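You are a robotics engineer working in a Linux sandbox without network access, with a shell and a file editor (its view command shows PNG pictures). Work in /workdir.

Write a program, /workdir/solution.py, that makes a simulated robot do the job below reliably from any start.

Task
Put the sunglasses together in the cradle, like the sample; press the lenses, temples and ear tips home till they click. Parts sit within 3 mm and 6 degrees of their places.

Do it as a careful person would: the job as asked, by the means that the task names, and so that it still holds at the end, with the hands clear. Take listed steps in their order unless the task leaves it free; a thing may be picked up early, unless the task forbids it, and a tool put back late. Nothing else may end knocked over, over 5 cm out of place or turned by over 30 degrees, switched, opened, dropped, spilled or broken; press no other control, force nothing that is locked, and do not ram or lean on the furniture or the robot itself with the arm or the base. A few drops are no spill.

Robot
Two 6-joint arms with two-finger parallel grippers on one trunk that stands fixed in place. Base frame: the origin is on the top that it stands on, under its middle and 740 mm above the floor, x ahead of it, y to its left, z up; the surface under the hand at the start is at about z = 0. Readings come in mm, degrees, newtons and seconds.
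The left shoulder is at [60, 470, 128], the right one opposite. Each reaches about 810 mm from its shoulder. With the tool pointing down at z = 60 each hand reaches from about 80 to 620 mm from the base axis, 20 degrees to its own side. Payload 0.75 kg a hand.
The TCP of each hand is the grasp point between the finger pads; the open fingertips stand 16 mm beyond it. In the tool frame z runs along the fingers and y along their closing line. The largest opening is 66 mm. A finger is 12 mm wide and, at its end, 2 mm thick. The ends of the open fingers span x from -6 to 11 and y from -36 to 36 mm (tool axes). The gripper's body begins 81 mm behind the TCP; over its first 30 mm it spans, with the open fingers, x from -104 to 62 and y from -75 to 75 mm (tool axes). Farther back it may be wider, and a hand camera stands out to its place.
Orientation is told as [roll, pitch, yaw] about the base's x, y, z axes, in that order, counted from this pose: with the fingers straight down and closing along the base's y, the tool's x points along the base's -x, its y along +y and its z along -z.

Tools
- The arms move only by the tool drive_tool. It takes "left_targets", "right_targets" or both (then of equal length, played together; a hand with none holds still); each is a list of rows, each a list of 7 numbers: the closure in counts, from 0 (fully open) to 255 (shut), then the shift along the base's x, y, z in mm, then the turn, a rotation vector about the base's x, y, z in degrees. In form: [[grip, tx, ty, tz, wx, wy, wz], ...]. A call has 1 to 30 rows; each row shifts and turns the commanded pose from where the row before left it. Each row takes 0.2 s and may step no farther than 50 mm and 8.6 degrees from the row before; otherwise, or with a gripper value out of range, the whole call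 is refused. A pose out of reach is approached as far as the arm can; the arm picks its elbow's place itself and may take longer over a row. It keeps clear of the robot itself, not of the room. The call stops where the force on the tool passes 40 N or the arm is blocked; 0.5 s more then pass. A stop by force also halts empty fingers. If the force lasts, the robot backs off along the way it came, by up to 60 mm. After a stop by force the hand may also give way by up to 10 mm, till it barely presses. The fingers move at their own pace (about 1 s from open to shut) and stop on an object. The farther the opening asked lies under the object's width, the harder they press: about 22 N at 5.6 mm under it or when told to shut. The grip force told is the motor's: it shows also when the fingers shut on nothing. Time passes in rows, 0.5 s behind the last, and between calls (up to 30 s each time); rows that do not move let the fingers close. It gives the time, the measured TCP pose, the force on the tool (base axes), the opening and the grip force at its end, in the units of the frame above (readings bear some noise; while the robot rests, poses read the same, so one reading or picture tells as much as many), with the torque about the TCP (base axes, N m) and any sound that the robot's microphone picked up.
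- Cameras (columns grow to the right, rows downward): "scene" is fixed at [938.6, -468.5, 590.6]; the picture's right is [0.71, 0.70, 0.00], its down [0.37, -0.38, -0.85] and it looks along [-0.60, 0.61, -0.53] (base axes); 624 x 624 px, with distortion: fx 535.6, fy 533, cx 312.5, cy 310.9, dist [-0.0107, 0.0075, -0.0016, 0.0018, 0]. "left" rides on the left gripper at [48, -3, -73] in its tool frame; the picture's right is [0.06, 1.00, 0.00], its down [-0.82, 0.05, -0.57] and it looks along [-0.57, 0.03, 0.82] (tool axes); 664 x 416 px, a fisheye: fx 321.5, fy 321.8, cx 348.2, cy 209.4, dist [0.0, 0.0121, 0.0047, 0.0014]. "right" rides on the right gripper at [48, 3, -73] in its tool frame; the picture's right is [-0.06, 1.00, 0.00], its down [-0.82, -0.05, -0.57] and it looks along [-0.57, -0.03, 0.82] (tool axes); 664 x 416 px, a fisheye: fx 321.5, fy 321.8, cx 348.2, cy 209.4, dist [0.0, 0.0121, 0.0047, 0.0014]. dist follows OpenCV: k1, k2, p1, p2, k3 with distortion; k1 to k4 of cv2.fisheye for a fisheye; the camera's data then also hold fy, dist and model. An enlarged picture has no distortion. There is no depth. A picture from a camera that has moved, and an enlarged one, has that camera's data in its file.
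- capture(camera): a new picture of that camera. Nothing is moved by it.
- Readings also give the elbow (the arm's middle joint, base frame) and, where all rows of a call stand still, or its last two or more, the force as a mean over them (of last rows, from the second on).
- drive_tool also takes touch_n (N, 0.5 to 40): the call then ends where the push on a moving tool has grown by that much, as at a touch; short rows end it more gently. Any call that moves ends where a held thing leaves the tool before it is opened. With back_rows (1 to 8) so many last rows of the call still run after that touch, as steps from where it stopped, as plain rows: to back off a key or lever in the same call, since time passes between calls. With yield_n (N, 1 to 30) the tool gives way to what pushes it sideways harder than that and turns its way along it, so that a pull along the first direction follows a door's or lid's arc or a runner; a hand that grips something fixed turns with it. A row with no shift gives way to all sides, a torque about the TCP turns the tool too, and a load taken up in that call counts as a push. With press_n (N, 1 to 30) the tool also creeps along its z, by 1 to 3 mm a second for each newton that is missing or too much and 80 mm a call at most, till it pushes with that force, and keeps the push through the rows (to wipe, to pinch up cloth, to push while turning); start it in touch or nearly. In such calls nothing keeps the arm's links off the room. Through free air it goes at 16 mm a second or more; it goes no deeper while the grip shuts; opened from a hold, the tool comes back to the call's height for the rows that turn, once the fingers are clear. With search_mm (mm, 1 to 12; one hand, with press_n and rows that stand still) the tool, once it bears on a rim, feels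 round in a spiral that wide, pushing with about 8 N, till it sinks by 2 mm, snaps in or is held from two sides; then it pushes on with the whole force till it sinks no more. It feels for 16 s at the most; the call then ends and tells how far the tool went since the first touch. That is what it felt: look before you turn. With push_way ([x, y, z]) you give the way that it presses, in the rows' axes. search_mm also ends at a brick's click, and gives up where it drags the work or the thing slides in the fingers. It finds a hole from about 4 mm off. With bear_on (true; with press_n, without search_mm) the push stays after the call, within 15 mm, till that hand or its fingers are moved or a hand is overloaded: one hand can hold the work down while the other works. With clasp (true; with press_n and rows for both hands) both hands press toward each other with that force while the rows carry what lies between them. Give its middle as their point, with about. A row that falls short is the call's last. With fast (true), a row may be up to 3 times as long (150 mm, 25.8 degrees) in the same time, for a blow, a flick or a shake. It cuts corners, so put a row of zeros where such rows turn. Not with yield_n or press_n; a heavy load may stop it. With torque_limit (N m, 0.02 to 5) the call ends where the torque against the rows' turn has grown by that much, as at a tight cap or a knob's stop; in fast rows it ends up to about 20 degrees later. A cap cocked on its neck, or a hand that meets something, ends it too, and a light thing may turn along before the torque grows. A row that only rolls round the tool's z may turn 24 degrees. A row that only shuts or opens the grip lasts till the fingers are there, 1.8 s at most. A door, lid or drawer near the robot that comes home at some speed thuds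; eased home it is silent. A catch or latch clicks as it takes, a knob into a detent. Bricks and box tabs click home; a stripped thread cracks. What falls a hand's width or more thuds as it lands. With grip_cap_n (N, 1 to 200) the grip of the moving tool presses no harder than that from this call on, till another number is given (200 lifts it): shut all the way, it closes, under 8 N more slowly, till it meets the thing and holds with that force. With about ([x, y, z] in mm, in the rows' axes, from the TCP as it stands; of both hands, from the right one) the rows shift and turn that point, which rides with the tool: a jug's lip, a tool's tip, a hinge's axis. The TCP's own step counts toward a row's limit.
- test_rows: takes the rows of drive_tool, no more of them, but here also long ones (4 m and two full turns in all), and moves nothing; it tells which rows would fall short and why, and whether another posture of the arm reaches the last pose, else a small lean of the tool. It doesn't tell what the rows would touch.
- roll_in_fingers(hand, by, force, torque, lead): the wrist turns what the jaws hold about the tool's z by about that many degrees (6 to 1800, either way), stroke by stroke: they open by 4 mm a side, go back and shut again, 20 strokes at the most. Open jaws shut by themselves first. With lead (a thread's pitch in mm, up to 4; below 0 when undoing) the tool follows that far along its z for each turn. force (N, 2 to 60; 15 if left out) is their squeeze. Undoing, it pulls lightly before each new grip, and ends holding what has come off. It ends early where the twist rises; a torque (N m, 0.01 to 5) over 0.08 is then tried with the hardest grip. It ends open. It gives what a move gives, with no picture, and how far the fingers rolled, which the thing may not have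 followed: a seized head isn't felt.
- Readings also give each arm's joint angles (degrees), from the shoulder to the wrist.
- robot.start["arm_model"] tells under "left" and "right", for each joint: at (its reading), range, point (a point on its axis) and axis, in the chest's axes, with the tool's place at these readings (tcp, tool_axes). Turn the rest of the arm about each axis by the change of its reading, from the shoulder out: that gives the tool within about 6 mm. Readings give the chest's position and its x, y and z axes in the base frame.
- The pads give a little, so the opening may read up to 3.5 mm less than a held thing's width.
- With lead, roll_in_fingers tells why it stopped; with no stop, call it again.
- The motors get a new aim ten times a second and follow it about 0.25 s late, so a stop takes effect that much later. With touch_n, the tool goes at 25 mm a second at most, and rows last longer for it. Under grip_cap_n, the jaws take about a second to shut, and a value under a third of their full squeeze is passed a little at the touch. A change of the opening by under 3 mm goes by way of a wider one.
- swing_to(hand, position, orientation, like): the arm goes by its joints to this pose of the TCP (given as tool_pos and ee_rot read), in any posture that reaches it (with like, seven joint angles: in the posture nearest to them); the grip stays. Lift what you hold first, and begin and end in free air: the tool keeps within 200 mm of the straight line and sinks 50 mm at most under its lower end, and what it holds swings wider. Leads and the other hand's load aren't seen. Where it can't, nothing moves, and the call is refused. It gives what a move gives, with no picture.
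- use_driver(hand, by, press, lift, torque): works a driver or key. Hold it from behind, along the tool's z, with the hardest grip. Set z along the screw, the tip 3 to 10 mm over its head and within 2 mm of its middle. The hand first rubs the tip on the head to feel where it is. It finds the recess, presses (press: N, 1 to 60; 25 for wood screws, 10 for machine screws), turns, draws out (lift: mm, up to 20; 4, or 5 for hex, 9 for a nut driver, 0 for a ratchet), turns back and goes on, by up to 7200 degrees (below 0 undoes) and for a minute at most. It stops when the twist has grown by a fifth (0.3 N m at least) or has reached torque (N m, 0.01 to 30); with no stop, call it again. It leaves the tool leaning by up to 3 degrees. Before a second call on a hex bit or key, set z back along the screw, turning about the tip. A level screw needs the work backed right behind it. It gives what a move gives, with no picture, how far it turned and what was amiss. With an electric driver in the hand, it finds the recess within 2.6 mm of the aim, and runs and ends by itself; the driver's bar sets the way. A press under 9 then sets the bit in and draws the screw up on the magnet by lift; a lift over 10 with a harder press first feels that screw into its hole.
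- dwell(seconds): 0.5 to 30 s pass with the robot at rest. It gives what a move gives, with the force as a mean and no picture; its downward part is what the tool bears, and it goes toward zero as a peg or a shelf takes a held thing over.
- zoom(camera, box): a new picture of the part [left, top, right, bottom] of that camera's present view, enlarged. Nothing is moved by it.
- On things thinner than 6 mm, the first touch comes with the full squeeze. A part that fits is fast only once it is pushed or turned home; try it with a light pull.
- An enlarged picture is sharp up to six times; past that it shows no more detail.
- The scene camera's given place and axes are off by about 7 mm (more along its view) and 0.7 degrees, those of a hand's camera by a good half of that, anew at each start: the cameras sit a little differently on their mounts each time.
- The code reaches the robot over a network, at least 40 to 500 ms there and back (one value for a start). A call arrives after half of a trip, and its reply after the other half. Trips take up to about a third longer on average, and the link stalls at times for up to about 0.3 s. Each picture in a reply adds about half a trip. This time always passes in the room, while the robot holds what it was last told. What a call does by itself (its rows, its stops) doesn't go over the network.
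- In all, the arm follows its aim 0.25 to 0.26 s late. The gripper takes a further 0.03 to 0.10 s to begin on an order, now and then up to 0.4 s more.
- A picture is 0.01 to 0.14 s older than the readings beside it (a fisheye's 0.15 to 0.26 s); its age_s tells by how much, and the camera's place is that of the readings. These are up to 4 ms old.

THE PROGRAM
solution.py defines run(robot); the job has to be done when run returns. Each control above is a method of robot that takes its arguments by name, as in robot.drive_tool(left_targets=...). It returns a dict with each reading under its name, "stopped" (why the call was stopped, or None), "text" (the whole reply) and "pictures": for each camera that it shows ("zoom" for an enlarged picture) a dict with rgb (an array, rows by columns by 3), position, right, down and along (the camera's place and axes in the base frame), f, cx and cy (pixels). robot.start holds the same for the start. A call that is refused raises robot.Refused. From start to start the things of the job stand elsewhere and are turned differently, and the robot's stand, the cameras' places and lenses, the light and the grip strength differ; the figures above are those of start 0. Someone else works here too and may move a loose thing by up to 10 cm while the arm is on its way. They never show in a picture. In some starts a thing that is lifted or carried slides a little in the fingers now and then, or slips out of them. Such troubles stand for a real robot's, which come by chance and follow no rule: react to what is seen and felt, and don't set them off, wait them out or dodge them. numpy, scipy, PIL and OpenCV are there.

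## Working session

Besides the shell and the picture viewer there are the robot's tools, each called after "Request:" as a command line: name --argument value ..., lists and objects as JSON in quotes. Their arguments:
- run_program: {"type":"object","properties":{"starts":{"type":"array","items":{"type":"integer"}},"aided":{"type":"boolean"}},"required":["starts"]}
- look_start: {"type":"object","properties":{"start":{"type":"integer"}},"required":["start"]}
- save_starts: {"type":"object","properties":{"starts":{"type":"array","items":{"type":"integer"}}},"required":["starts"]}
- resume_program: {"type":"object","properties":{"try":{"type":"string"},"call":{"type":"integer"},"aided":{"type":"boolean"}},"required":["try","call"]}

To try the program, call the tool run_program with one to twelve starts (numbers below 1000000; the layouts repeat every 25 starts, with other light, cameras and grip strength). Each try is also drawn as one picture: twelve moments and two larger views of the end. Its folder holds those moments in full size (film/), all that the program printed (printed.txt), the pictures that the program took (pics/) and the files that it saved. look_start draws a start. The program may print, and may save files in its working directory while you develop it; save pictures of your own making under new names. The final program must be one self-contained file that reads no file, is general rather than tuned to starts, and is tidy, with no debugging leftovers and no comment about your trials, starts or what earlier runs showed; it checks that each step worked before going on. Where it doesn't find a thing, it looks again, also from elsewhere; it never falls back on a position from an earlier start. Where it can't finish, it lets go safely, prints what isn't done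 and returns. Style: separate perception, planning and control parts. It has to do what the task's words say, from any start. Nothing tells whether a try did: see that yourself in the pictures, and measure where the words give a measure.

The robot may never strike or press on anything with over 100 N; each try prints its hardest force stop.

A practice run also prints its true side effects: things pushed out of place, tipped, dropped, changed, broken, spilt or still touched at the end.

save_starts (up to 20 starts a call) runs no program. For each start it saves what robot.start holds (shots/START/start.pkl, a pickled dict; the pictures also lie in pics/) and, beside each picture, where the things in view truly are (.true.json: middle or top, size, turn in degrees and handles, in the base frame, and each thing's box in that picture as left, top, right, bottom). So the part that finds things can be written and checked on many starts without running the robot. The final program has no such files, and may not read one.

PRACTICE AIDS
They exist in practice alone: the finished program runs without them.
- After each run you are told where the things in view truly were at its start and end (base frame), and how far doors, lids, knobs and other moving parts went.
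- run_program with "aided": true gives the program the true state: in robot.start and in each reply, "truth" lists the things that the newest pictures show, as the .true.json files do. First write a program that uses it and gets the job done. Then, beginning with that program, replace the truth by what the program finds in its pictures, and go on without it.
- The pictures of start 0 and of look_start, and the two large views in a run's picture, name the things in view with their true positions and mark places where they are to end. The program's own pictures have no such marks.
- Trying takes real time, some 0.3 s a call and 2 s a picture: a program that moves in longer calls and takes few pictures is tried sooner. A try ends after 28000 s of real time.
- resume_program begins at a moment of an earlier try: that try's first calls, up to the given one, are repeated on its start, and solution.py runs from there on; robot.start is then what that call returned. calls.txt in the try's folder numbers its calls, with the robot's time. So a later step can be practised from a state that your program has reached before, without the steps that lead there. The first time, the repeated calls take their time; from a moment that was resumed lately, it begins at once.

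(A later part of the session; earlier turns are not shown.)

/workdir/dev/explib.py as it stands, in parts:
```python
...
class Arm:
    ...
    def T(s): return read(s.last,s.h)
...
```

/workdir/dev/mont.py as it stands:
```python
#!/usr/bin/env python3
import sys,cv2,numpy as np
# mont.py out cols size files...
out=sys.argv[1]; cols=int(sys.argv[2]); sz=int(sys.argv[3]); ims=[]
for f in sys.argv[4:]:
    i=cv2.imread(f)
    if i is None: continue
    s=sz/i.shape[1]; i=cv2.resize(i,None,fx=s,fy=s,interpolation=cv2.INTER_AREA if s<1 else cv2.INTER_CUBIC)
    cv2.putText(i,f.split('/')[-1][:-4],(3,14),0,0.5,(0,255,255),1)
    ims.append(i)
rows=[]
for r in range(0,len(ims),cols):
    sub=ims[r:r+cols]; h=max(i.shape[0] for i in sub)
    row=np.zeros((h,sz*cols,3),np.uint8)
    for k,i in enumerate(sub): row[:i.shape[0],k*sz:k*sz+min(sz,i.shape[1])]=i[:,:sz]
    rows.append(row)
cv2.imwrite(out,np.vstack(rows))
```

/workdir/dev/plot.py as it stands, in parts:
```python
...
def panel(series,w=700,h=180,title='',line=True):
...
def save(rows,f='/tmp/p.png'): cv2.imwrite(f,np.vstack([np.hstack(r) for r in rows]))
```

View /tmp/m.jpg

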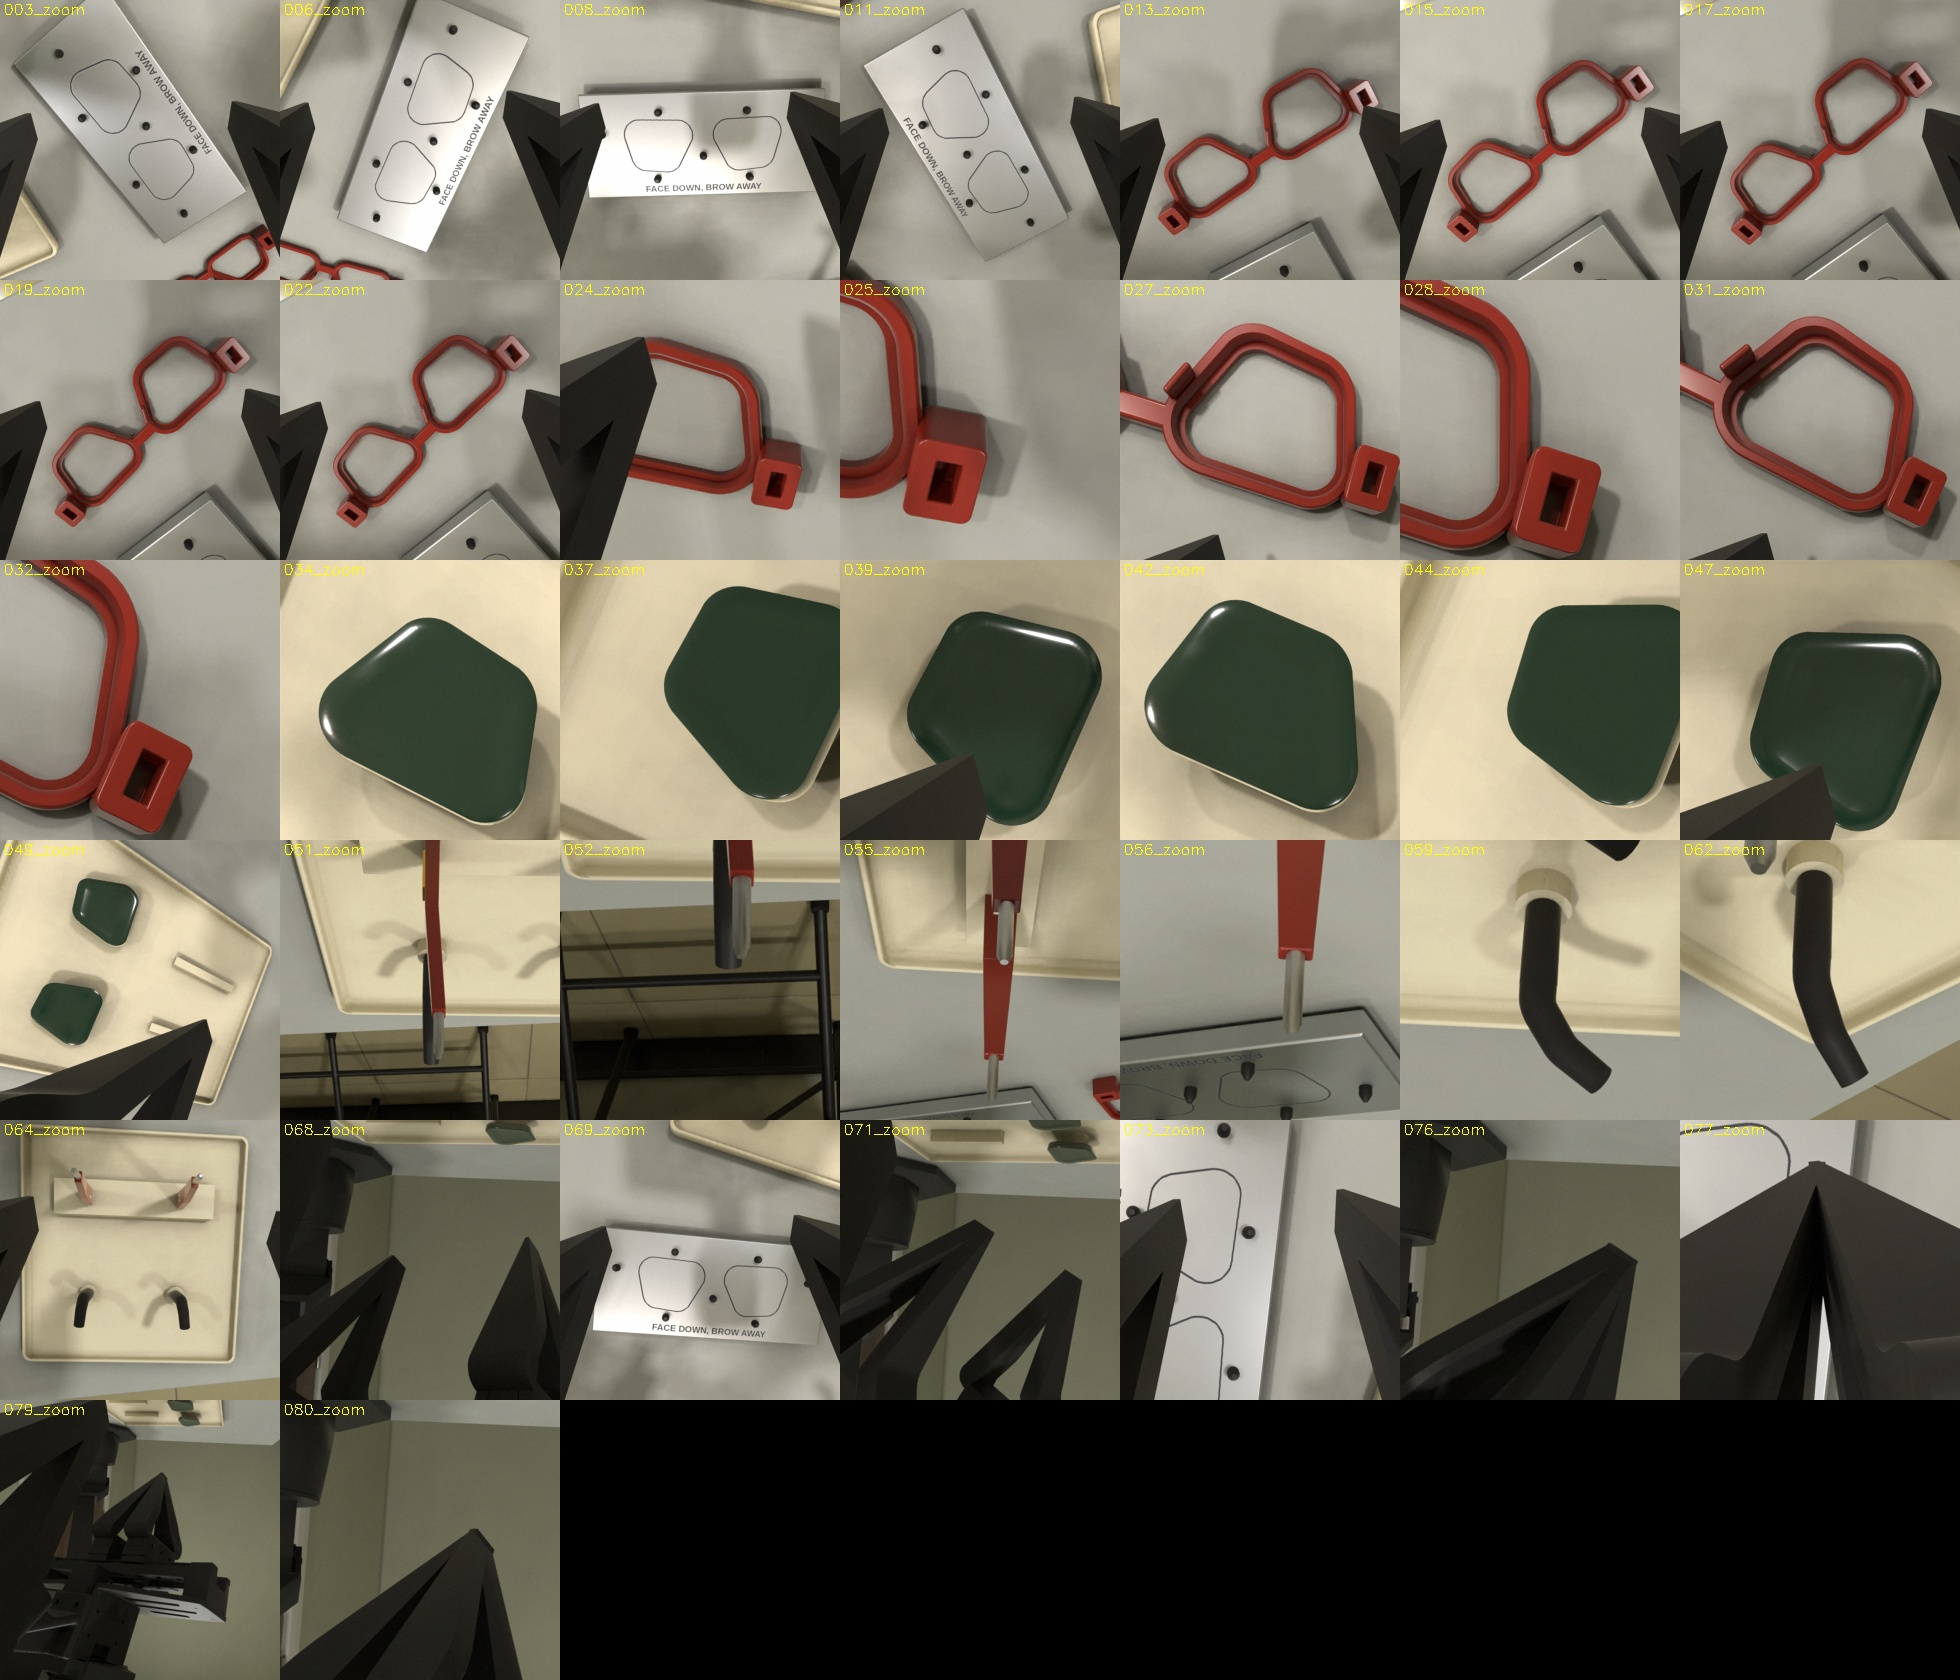

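```bash
cd /workdir; d=runs/005_start19; cut -c1-260 $d/printed.txt | head -14; python3 - <<'E'
import pickle,numpy as np
L=pickle.load(open('/workdir/runs/005_start19/log.pkl','rb'))
for i,p in enumerate(L[:16]):
    if 'tool' in p: T=p['tool']; print(i,p['name'],T[:3,3],np.degrees(np.arctan2(-T[1,0],-T[0,0])).round(),T[:3,2].round(2),p['f'])
E
dev/mont.py /tmp/m.jpg 3 664 $d/pics/0{08,27,32}_zoom.png
```

```text
  EXTRA ['right hand out of reach, approached as far as the arm can: row 2 (row 2: the arm is stretched; short by 2.0 mm and 7.0 degrees)']
  EXTRA ['right hand out of reach, approached as far as the arm can: row 1 (row 1: the arm is stretched; short by 1.0 mm and 5.0 degrees)']
  EXTRA ['right hand out of reach, approached as far as the arm can: row 1 (row 1: the arm is stretched; short by 2.0 mm and 5.0 degrees)']
  EXTRA ['right hand out of reach, approached as far as the arm can: row 1 (row 1: the arm is stretched; short by 3.0 mm and 7.0 degrees)']
  EXTRA ['right hand out of reach, approached as far as the arm can: row 2 (row 2: joint 6 at its end (1 is at the shoulder); short by 6.0 mm and 6.0 degrees)']
32.9
0.0
0 cradle [251.9 -39.7 158.3] -20.0 [-0.3   0.12 -0.95] 709.4
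1 cradle [258.  -68.1 153.9] 39.0 [-0.27 -0.22 -0.94] 700.7
2 cradle [290.  -69.9 145.9] 107.0 [ 0.06 -0.35 -0.94] 676.4
3 cradle [305.6 -45.9 145.8] 170.0 [ 0.3  -0.11 -0.95] 675.8
4 frame [464.1 -32.5 100.8] 170.0 [ 0.22 -0.09 -0.97] 724.2
5 frame [462.7 -35.8 101.2] 163.0 [ 0.21 -0.11 -0.97] 724.7
6 frame [461.8 -37.  101.7] 161.0 [ 0.2  -0.12 -0.97] 725.7
7 frame [460.6 -37.2 101.7] 159.0 [ 0.21 -0.13 -0.97] 724.7
8 frame [460.1 -37.7 101.7] 158.0 [ 0.2  -0.13 -0.97] 724.7
9 rim [506.5 -78.1  69.3] -144.0 [ 0.1   0.07 -0.99] 1276.8
10 socket [506.5 -78.1  69.3] -144.0 [ 0.1   0.07 -0.99] 2105.1
11 rim [ 428.9 -111.4   36.8] -142.0 [ 0.41  0.2  -0.89] 894.7
12 socket [ 428.9 -111.4   36.8] -142.0 [ 0.41  0.2  -0.89] 1431.8
13 rim [ 434.6 -112.8   36. ] -132.0 [ 0.37  0.26 -0.89] 892.1
14 socket [ 434.6 -112.8   36. ] -132.0 [ 0.37  0.26 -0.89] 1433.2
15 lens [ 270.  -265.3   61.7] -148.0 [ 0.45  0.16 -0.88] 1246.8
```

View /tmp/m.jpg

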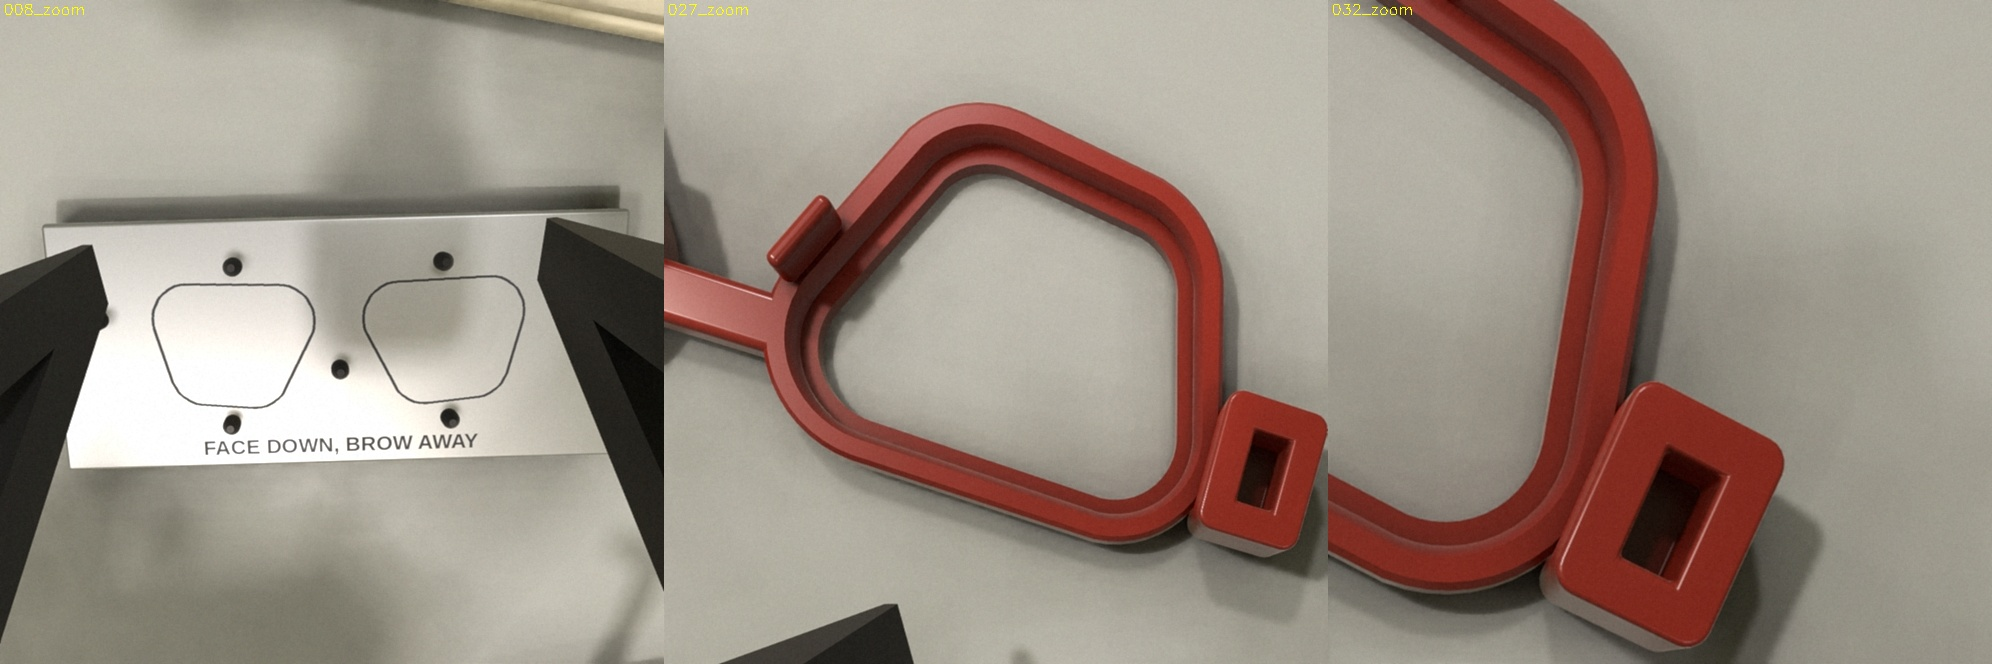

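```bash
cd /workdir; cat > dev/kin.py <<'E'
import numpy as np
from scipy.spatial.transform import Rotation as Ro
DOWN=np.diag([-1.,1,-1])
def rv(v):
    v=np.asarray(v,float); a=np.linalg.norm(v)
    if a<1e-12: return np.eye(3)
    x,y,z=v/a; K=np.array([[0,-z,y],[z,0,-x],[-y,x,0]])
    return np.eye(3)+np.sin(a)*K+(1-np.cos(a))*K@K
def lg(R): return Ro.from_matrix(R).as_rotvec()
def pose(R=None,p=None):
    T=np.eye(4)
    if R is not None: T[:3,:3]=R
    if p is not None: T[:3,3]=p
    return T
def read(r,h): return pose(Ro.from_euler('xyz',r[h+'_ee_rot'],degrees=True).as_matrix()@DOWN,r[h+'_tool_pos'])
class Kin:
    def __init__(s,st,h):
        m=st['arm_model'][h]; k=[0,1,3,4,5,6]; c=np.array([0,0,st['chest position'][2]])
        s.q0=np.radians(m['at'])[k]; s.pt=np.array(m['point'])[k]+c; s.ax=np.array(m['axis'])[k]; s.ax/=np.linalg.norm(s.ax,axis=1)[:,None]
        s.T0=pose(Ro.from_matrix(np.array(m['tool_axes']).T).as_matrix(),np.array(m['tcp'])+c)
    def fk(s,q,full=False):
        T=np.eye(4); P=[];A=[]
        for i in range(6):
            P.append(T[:3,:3]@s.pt[i]+T[:3,3]);A.append(T[:3,:3]@s.ax[i])
            R=rv(s.ax[i]*(q[i]-s.q0[i])); T=T@pose(R,s.pt[i]-R@s.pt[i])
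        T=T@s.T0; P=np.array(P);A=np.array(A)
        if full: return T,P,A
        return T,np.vstack([np.cross(A,T[:3,3]-P).T,A.T])
    def ik(s,G,q):
        q=q.copy()
        for i in range(30):
            T,J=s.fk(q); e=np.r_[G[:3,3]-T[:3,3],lg(G[:3,:3]@T[:3,:3].T)]
            d=np.linalg.solve(J,e); q+=d*min(1,0.4/np.abs(d).max()) if np.abs(d).max()>0 else 0
            if np.abs(d).max()<1e-7: break
        return q
E
python3 - <<'E'
import sys; sys.path.insert(0,'/workdir/dev')
from kin import *
import pickle
np.set_printoptions(suppress=True,precision=2,linewidth=200)
for s in (0,6,13):
  st=pickle.load(open(f'/workdir/shots/{s}/start.pkl','rb'))
  for h in('left','right'):
    K=Kin(st,h);T,P,A=K.fk(np.radians([0,0,90,0,0,0]),True); print(s,h,T[:3].ravel(),P.ravel(),A.ravel().round(2)) if s==0 else print(T[:3,3])
    p=st['pictures'][h]; cam=np.linalg.inv(read(st,h))@pose(np.c_[p['right'],p['down'],p['along']],p['position']); print('cam',cam[:3,3],np.degrees(lg(cam[:3,:3])),p['f'],p['fy'],p['cx'],p['cy'],p['dist']*100)
E
cat > dev/e2.py <<'E'
import pickle
def run(robot):
    h='right';st=robot.start;K=Kin(st,h);C=read(st,h);qc=K.ik(C,K.q0);log=[]
    def send(Q,tag,**k):
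        nonlocal C,qc
        rows=[]
        for q in Q:
            T=K.fk(q)[0]; rows.append([0]+[float(v) for v in np.r_[T[:3,3]-C[:3,3],np.degrees(lg(T[:3,:3]@C[:3,:3].T))].round(5)]); C=T; qc=q.copy()
        r=robot.drive_tool(right_targets=rows,**k)
        log.append((tag,np.array(Q),{k:v for k,v in r.items() if k not in('truth','pictures')}))
    G=pose(rv([0,0,0.9])@rv([0,-0.5,0])@DOWN,[340,-60,120]); q1=K.ik(G,qc)
    send(np.linspace(qc,q1,12)[1:],'go')
    D=np.radians([.3,.8,.65,.1,.15,.3])
    rng=np.random.default_rng(0)
    def dither(q,A=2.0,n=14,tag='d'):
        send([q+D*A*(1-i/n)*(-1)**i for i in range(n)]+[q],tag)
    dither(q1)
    for i in range(15): send([qc+rng.normal(0,2e-5,6)],'tiny')
    for j in range(6):
        st_=np.zeros(6); st_[j]=np.radians([.04,.08,.08,.04,.04,.05][j])
        for sg,n in((1,16),(-1,32),(1,16)):
            for i in range(n): send([qc+sg*st_],'ramp%d'%j)
    for A,n in((2,14),(3.5,14),(3.5,28)):
      for i in range(15):
        dither(q1+np.radians(rng.uniform(-.7,.7,6)),A,n,'d%g_%d'%(A,n))
    pickle.dump((st['arm_model'],log),open('log.pkl','wb'))
E
cat dev/kin.py dev/e2.py > solution.py
```

```text
0 left [  0.     0.     1.   619.27  -0.     1.    -0.   469.99  -1.    -0.     0.   428.08] [ 60.   470.    80.    60.   470.   128.   119.59 470.05 428.06 319.56 470.05 428.07 419.54 469.95 427.97 524.25 469.99 428.04] [ 0.  0. -1.  0.  1.  0.  0.  1. -0. -1. -0.  0. -0.  1.  0. -1.  0.  0.]
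cam [ 47.61  -2.6  -72.48] [-28.03 -26.56  83.68] 321.5 321.8 348.2 209.4 [0.   1.21 0.47 0.14]
0 right [   0.      0.      1.    619.24    0.      1.     -0.   -470.02   -1.      0.      0.    427.92] [  60.   -470.     80.     60.   -470.    128.    119.49 -470.01  428.03  319.47 -470.05  427.96  419.49 -470.    427.91  524.22 -470.03  427.91] [ 0.  0.  1.  0.  1.  0.  0.  1.  0.  1. -0. -0.  0.  1. -0.  1. -0. -0.]
cam [ 47.33   3.   -73.28] [-26.81 -28.61  90.22] 321.5 321.8 348.2 209.4 [0.   1.21 0.47 0.14]
[619.27 469.95 428.21]
cam [ 47.8   -2.78 -72.5 ] [-28.11 -26.39  83.6 ] 321.5 321.8 348.2 209.4 [0.   1.21 0.47 0.14]
[ 619.35 -469.99  427.95]
cam [ 47.24   2.32 -73.11] [-26.86 -28.51  90.19] 321.5 321.8 348.2 209.4 [0.   1.21 0.47 0.14]
[619.26 469.96 428.05]
cam [ 47.63  -2.63 -72.5 ] [-28.04 -26.34  83.58] 321.5 321.8 348.2 209.4 [0.   1.21 0.47 0.14]
[ 619.27 -469.93  427.91]
cam [ 47.69   2.6  -73.2 ] [-26.8  -28.4   90.25] 321.5 321.8 348.2 209.4 [0.   1.21 0.47 0.14]
```

Request:
run_program --starts '[19]' --aided true

```text
start 19: the program crashed; ended at 362 s after 417 calls; force stops 0; side effects: none; picture: runs/006_start19/film.png
truly, at the start (base frame, mm): frame cradle middle [277.0, -45.0, 11.0], turned -163.0 degrees; sunglasses frame middle [443.0, -30.0, 7.0], turned 112.0 degrees; left tinted lens middle [305.0, -211.0, 19.0], turned 96.0 degrees; right tinted lens middle [315.0, -299.0, 19.0], turned 96.0 degrees; left temple middle [346.0, 231.0, 62.0], turned 83.0 degrees; right temple middle [355.0, 309.0, 62.0], turned 83.0 degrees; ear tip middle [438.0, 220.0, 41.0], turned 83.0 degrees; ear tip middle [447.0, 299.0, 41.0], turned 83.0 degrees; job tray middle [395.0, 265.0, 14.0], turned 83.0 degrees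; job tray middle [266.0, -260.0, 8.0], turned 96.0 degrees; mounted sample middle [117.0, 160.0, 90.0], turned 116.0 degrees
truly, at the end (base frame, mm): frame cradle middle [277.0, -45.0, 11.0], turned -163.0 degrees; sunglasses frame middle [443.0, -30.0, 7.0], turned 112.0 degrees; left tinted lens middle [305.0, -211.0, 19.0], turned 96.0 degrees; right tinted lens middle [315.0, -299.0, 19.0], turned 96.0 degrees; left temple middle [346.0, 231.0, 62.0], turned 83.0 degrees; right temple middle [355.0, 309.0, 62.0], turned 83.0 degrees; ear tip middle [438.0, 220.0, 41.0], turned 83.0 degrees; ear tip middle [447.0, 299.0, 41.0], turned 83.0 degrees; job tray middle [266.0, -260.0, 8.0], turned 96.0 degrees; job tray middle [395.0, 265.0, 14.0], turned 83.0 degrees; mounted sample middle [117.0, 160.0, 90.0], turned 116.0 degrees
Traceback (most recent call last):
  File "solution.py", line 60, in run
    dither(q1+np.radians(rng.uniform(-.7,.7,6)),A,n,'d%g_%d'%(A,n))
    ~~~~~~^^^^^^^^^^^^^^^^^^^^^^^^^^^^^^^^^^^^^^^^^^^^^^^^^^^^^^^^^
  File "solution.py", line 51, in dither
    send([q+D*A*(1-i/n)*(-1)**i for i in range(n)]+[q],tag)
    ~~~~^^^^^^^^^^^^^^^^^^^^^^^^^^^^^^^^^^^^^^^^^^^^^^^^^^^
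  File "solution.py", line 44, in send
    r=robot.drive_tool(right_targets=rows,**k)
Refused: row 2 steps farther than a row can; nothing moved
```

```bash
cd /workdir; cat > /tmp/b.py <<'E'
import sys; sys.path.insert(0,'/workdir/dev')
from kin import *
import pickle,glob; from plot import *
np.set_printoptions(suppress=True,precision=3,linewidth=200)
am,log=pickle.load(open(sorted(glob.glob('/workdir/runs/*/log.pkl'))[-1],'rb'))
K=Kin({'arm_model':am,'chest position':[0,0,128]},'right'); O=[]
for tag,Q,r in log:
    q=K.ik(read(r,'right'),Q[-1]); T,J=K.fk(q)
    tau=J.T@np.r_[np.array(r['right_ft_force'])/1000,r['right_ft_torque']]
    O.append(np.r_[np.degrees(Q[-1]),np.degrees(q),tau,T[:3,3]-K.fk(Q[-1])[0][:3,3]])
O=np.array(O); tags=np.array([l[0] for l in log])
for t in dict.fromkeys(tags):
    m=tags==t; print(t,(O[m,6:12]-O[m,:6]).mean(0),(O[m,6:12]-O[m,:6]).std(0),O[m,18:].std(0))
m=np.array([t[0] in 'tr' for t in tags]); O=O[m]
save([[panel([O[:,j],O[:,6+j]],1300,160,f'q{j}'),panel([(O[:,j]-O[:,6+j],O[:,12+j])],300,160,line=False)] for j in range(6)])
E
python3 /tmp/b.py
```

```text
Traceback (most recent call last):
  File "/tmp/b.py", line 5, in <module>
    am,log=pickle.load(open(sorted(glob.glob('/workdir/runs/*/log.pkl'))[-1],'rb'))
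    ^^^^^^
ValueError: too many values to unpack (expected 2)
```

View /tmp/p.png

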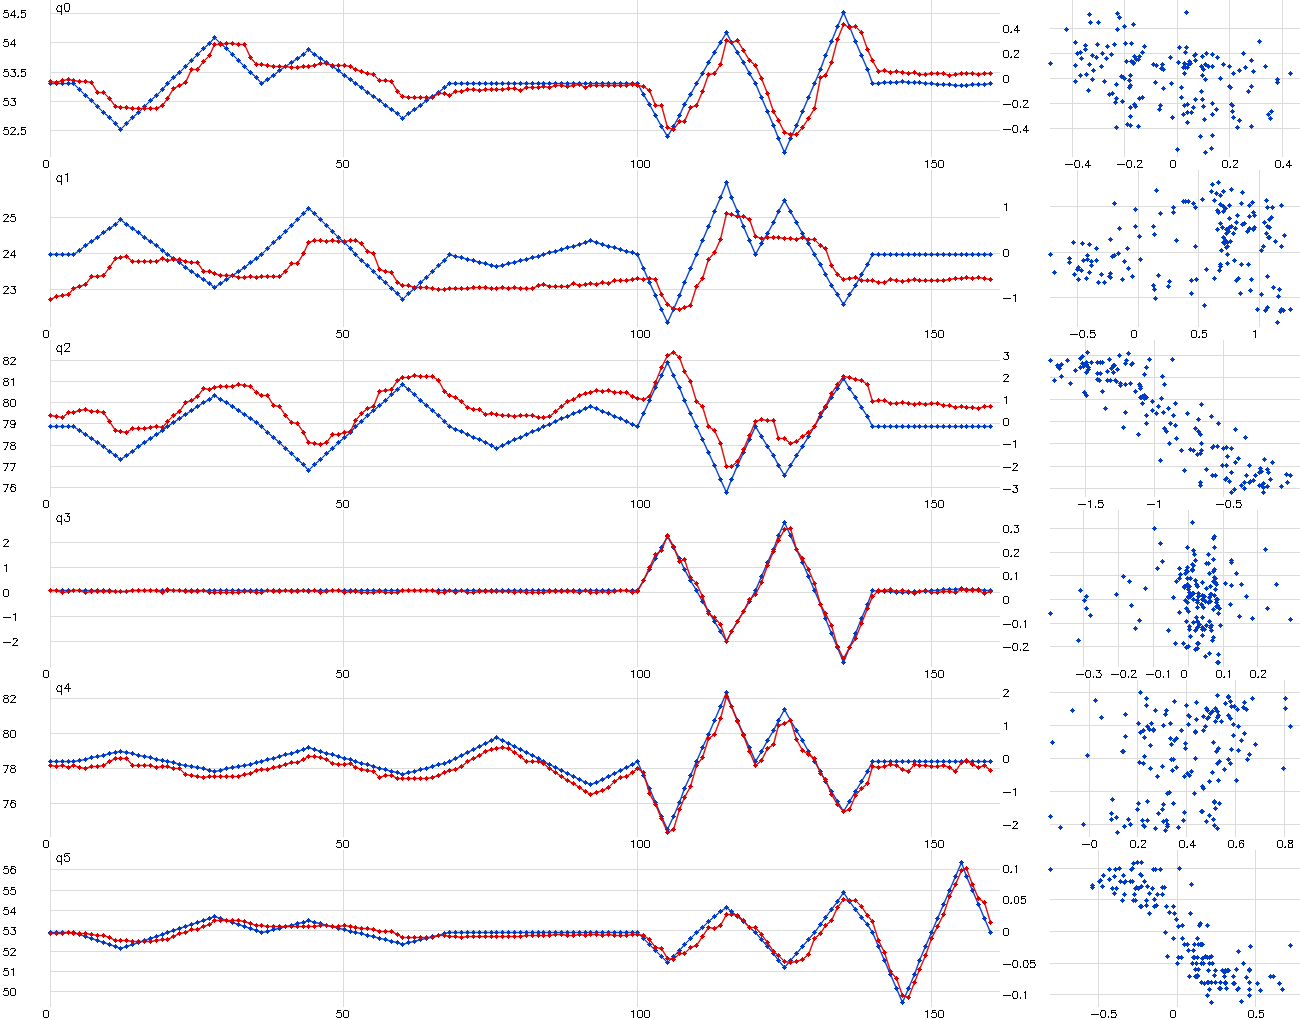

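```bash
cd /workdir; sed -i 's/D=np.radians(\[.3,.8,.65,.1,.15,.3\])/D=np.radians([.3,.8,-.65,.1,.15,.3])/; s/((2,14),(3.5,14),(3.5,28))/((2,14),(3.5,14),(3,28))/' dev/e2.py; cat dev/kin.py dev/e2.py > solution.py
```

```text
(no output)
```

Request:
run_program --starts '[19]' --aided true

```text
start 19: the program ran to its end; ended at 510 s after 446 calls; force stops 0; side effects: none; picture: runs/007_start19/film.png
truly, at the start (base frame, mm): frame cradle middle [277.0, -45.0, 11.0], turned -163.0 degrees; sunglasses frame middle [443.0, -30.0, 7.0], turned 112.0 degrees; left tinted lens middle [305.0, -211.0, 19.0], turned 96.0 degrees; right tinted lens middle [315.0, -299.0, 19.0], turned 96.0 degrees; left temple middle [346.0, 231.0, 62.0], turned 83.0 degrees; right temple middle [355.0, 309.0, 62.0], turned 83.0 degrees; ear tip middle [438.0, 220.0, 41.0], turned 83.0 degrees; ear tip middle [447.0, 299.0, 41.0], turned 83.0 degrees; job tray middle [395.0, 265.0, 14.0], turned 83.0 degrees; job tray middle [266.0, -260.0, 8.0], turned 96.0 degrees; mounted sample middle [117.0, 160.0, 90.0], turned 116.0 degrees
truly, at the end (base frame, mm): frame cradle middle [277.0, -45.0, 11.0], turned -163.0 degrees; sunglasses frame middle [443.0, -30.0, 7.0], turned 112.0 degrees; left tinted lens middle [305.0, -211.0, 19.0], turned 96.0 degrees; right tinted lens middle [315.0, -299.0, 19.0], turned 96.0 degrees; left temple middle [346.0, 231.0, 62.0], turned 83.0 degrees; right temple middle [355.0, 309.0, 62.0], turned 83.0 degrees; ear tip middle [438.0, 220.0, 41.0], turned 83.0 degrees; ear tip middle [447.0, 299.0, 41.0], turned 83.0 degrees; job tray middle [266.0, -260.0, 8.0], turned 96.0 degrees; job tray middle [395.0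, 265.0, 14.0], turned 83.0 degrees; mounted sample middle [117.0, 160.0, 90.0], turned 116.0 degrees
```

```bash
python3 /tmp/b.py
```

```text
go [-0.821  0.651 -0.254  1.979  0.618 -1.989] [0. 0. 0. 0. 0. 0.] [0. 0. 0.]
d [-0.495  0.049  0.338  1.819  0.237 -1.939] [0. 0. 0. 0. 0. 0.] [0. 0. 0.]
tiny [-0.494  0.016  0.356  1.776  0.254 -1.853] [0.007 0.02  0.01  0.039 0.014 0.077] [0.013 0.087 0.116]
ramp0 [-0.516 -0.136  0.314  2.104  0.517 -2.077] [0.194 0.043 0.07  0.237 0.091 0.226] [1.533 1.029 0.585]
ramp1 [-0.553 -0.012  0.284  1.856  0.424 -1.901] [0.033 0.554 0.059 0.224 0.213 0.207] [0.589 0.582 4.728]
ramp2 [-0.488 -0.451  0.374  1.976  0.446 -2.04 ] [0.023 0.111 0.388 0.178 0.203 0.111] [1.217 1.771 3.213]
ramp3 [-0.463 -0.346  0.401  1.812  0.351 -1.84 ] [0.029 0.044 0.127 0.329 0.219 0.27 ] [0.836 0.438 0.48 ]
ramp4 [-0.472 -0.277  0.347  2.019  0.399 -1.998] [0.025 0.024 0.084 0.156 0.238 0.259] [0.526 0.517 0.457]
ramp5 [-0.513 -0.26   0.356  1.974  0.347 -1.914] [0.014 0.018 0.056 0.163 0.184 0.322] [0.386 0.414 0.269]
d2_14 [-0.494 -0.103  0.425  1.824  0.47  -1.922] [0.054 0.103 0.155 0.177 0.217 0.252] [0.673 0.772 0.701]
d3.5_14 [-0.549 -0.364  0.549  1.895  0.506 -1.998] [0.104 0.136 0.151 0.227 0.112 0.25 ] [0.802 0.798 0.702]
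d3_28 [-0.58  -0.365  0.548  2.003  0.573 -2.037] [0.124 0.11  0.114 0.263 0.213 0.267] [1.123 0.552 0.565]
```

View /tmp/p.png

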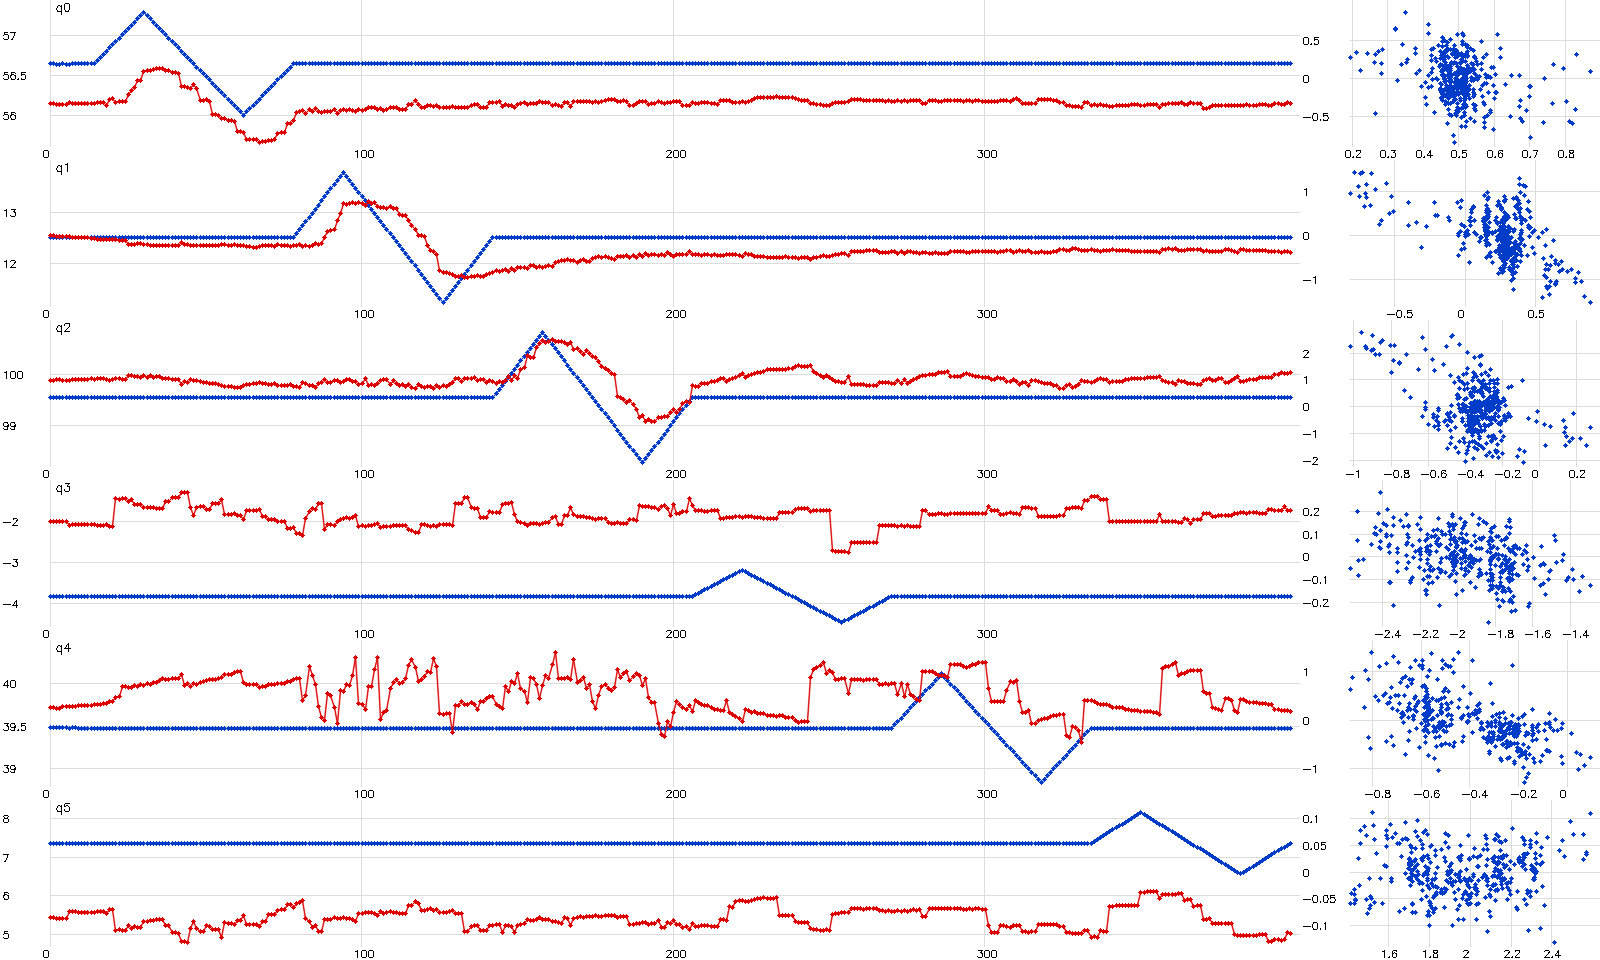

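```bash
cd /workdir
cat > /tmp/r.py <<'E'
import sys; sys.path.insert(0,'/workdir/dev')
from kin import *
import json,cv2,pickle
from scipy.optimize import least_squares
np.set_printoptions(suppress=True,precision=2,linewidth=200)
def load(f):
    p=json.load(open(f+'.json')); p['rgb']=cv2.imread(f+'.png'); return p
def cam(p): return pose(np.c_[p['right'],p['down'],p['along']],p['position'])
def proj(p,M,P):
    c=P@M[:3,:3].T+M[:3,3]; return c[...,:2]/c[...,2:]*p['f']+[p['cx'],p['cy']]
def rect(p,M,o,u,v,ur,vr,s):
    a=np.arange(ur[0],ur[1],1/s); b=np.arange(vr[1],vr[0],-1/s)
    P=np.array(o)+a[None,:,None]*np.array(u)+b[:,None,None]*np.array(v)
    im=cv2.remap(p['rgb'],proj(p,M,P).astype(np.float32),None,cv2.INTER_CUBIC); ov=im.copy()
    for t in range(-200,200,10):
        x=int(round((t-ur[0])*s)); y=int(round((vr[1]-t)*s))
        cv2.line(ov,(x,0),(x,9999),(255,255,0)); cv2.line(ov,(0,y),(9999,y),(255,255,0))
    im=cv2.addWeighted(im,.7,ov,.3,0)
    for t in range(-200,200,10):
        x=int(round((t-ur[0])*s)); y=int(round((vr[1]-t)*s))
        cv2.putText(im,str(t),(x+1,10),0,.35,(255,0,0)); cv2.putText(im,str(t),(0,y-1),0,.35,(255,0,0))
    return im
if __name__=='__main__':
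    d='/workdir/runs/003_start19/pics/'
    p=load(d+'001_zoom'); X=pose(rv([0,0,np.radians(-163)]),[277,-45,0])
    P=np.array([[-95,42,12],[95,42,12],[95,-42,12],[-95,-42,12.],[-95,-42,0]]); U=np.array([(54,355),(412,187),(546,272),(184,456),(184,478)])
    f=lambda x:np.linalg.inv(cam(p)@pose(rv([x[0],x[1],0])))
    x=least_squares(lambda x:(proj(p,f(x)@X,P)-U).ravel(),[0,0]); print(x.fun); W=f(x.x)
    a=rect(p,W@X,[0,0,12],[1,0,0],[0,1,0],(-100,100),(-46,46),5)
    p=load(d+'002_zoom'); X=pose(rv([0,0,np.radians(112)]),[443,-30,0])
    b=rect(p,W@X,[0,0,5],[1,0,0],[0,1,0],(-100,100),(-34,34),5)
    p=load(d+'004_zoom'); X=pose(rv([0,0,np.radians(83)]),[395,265,0])
    c=rect(p,W@X,[40,0,0],[0,1,0],[0,0,1],(-80,80),(-20,140),5)
    cv2.imwrite('/tmp/m.jpg',np.hstack([np.vstack([a,b]),c]))
E
python3 /tmp/r.py
```

```text
[-4.66 -2.61  4.11 -2.36  6.47  2.39 -3.15 -0.25 -2.81  2.81]
```

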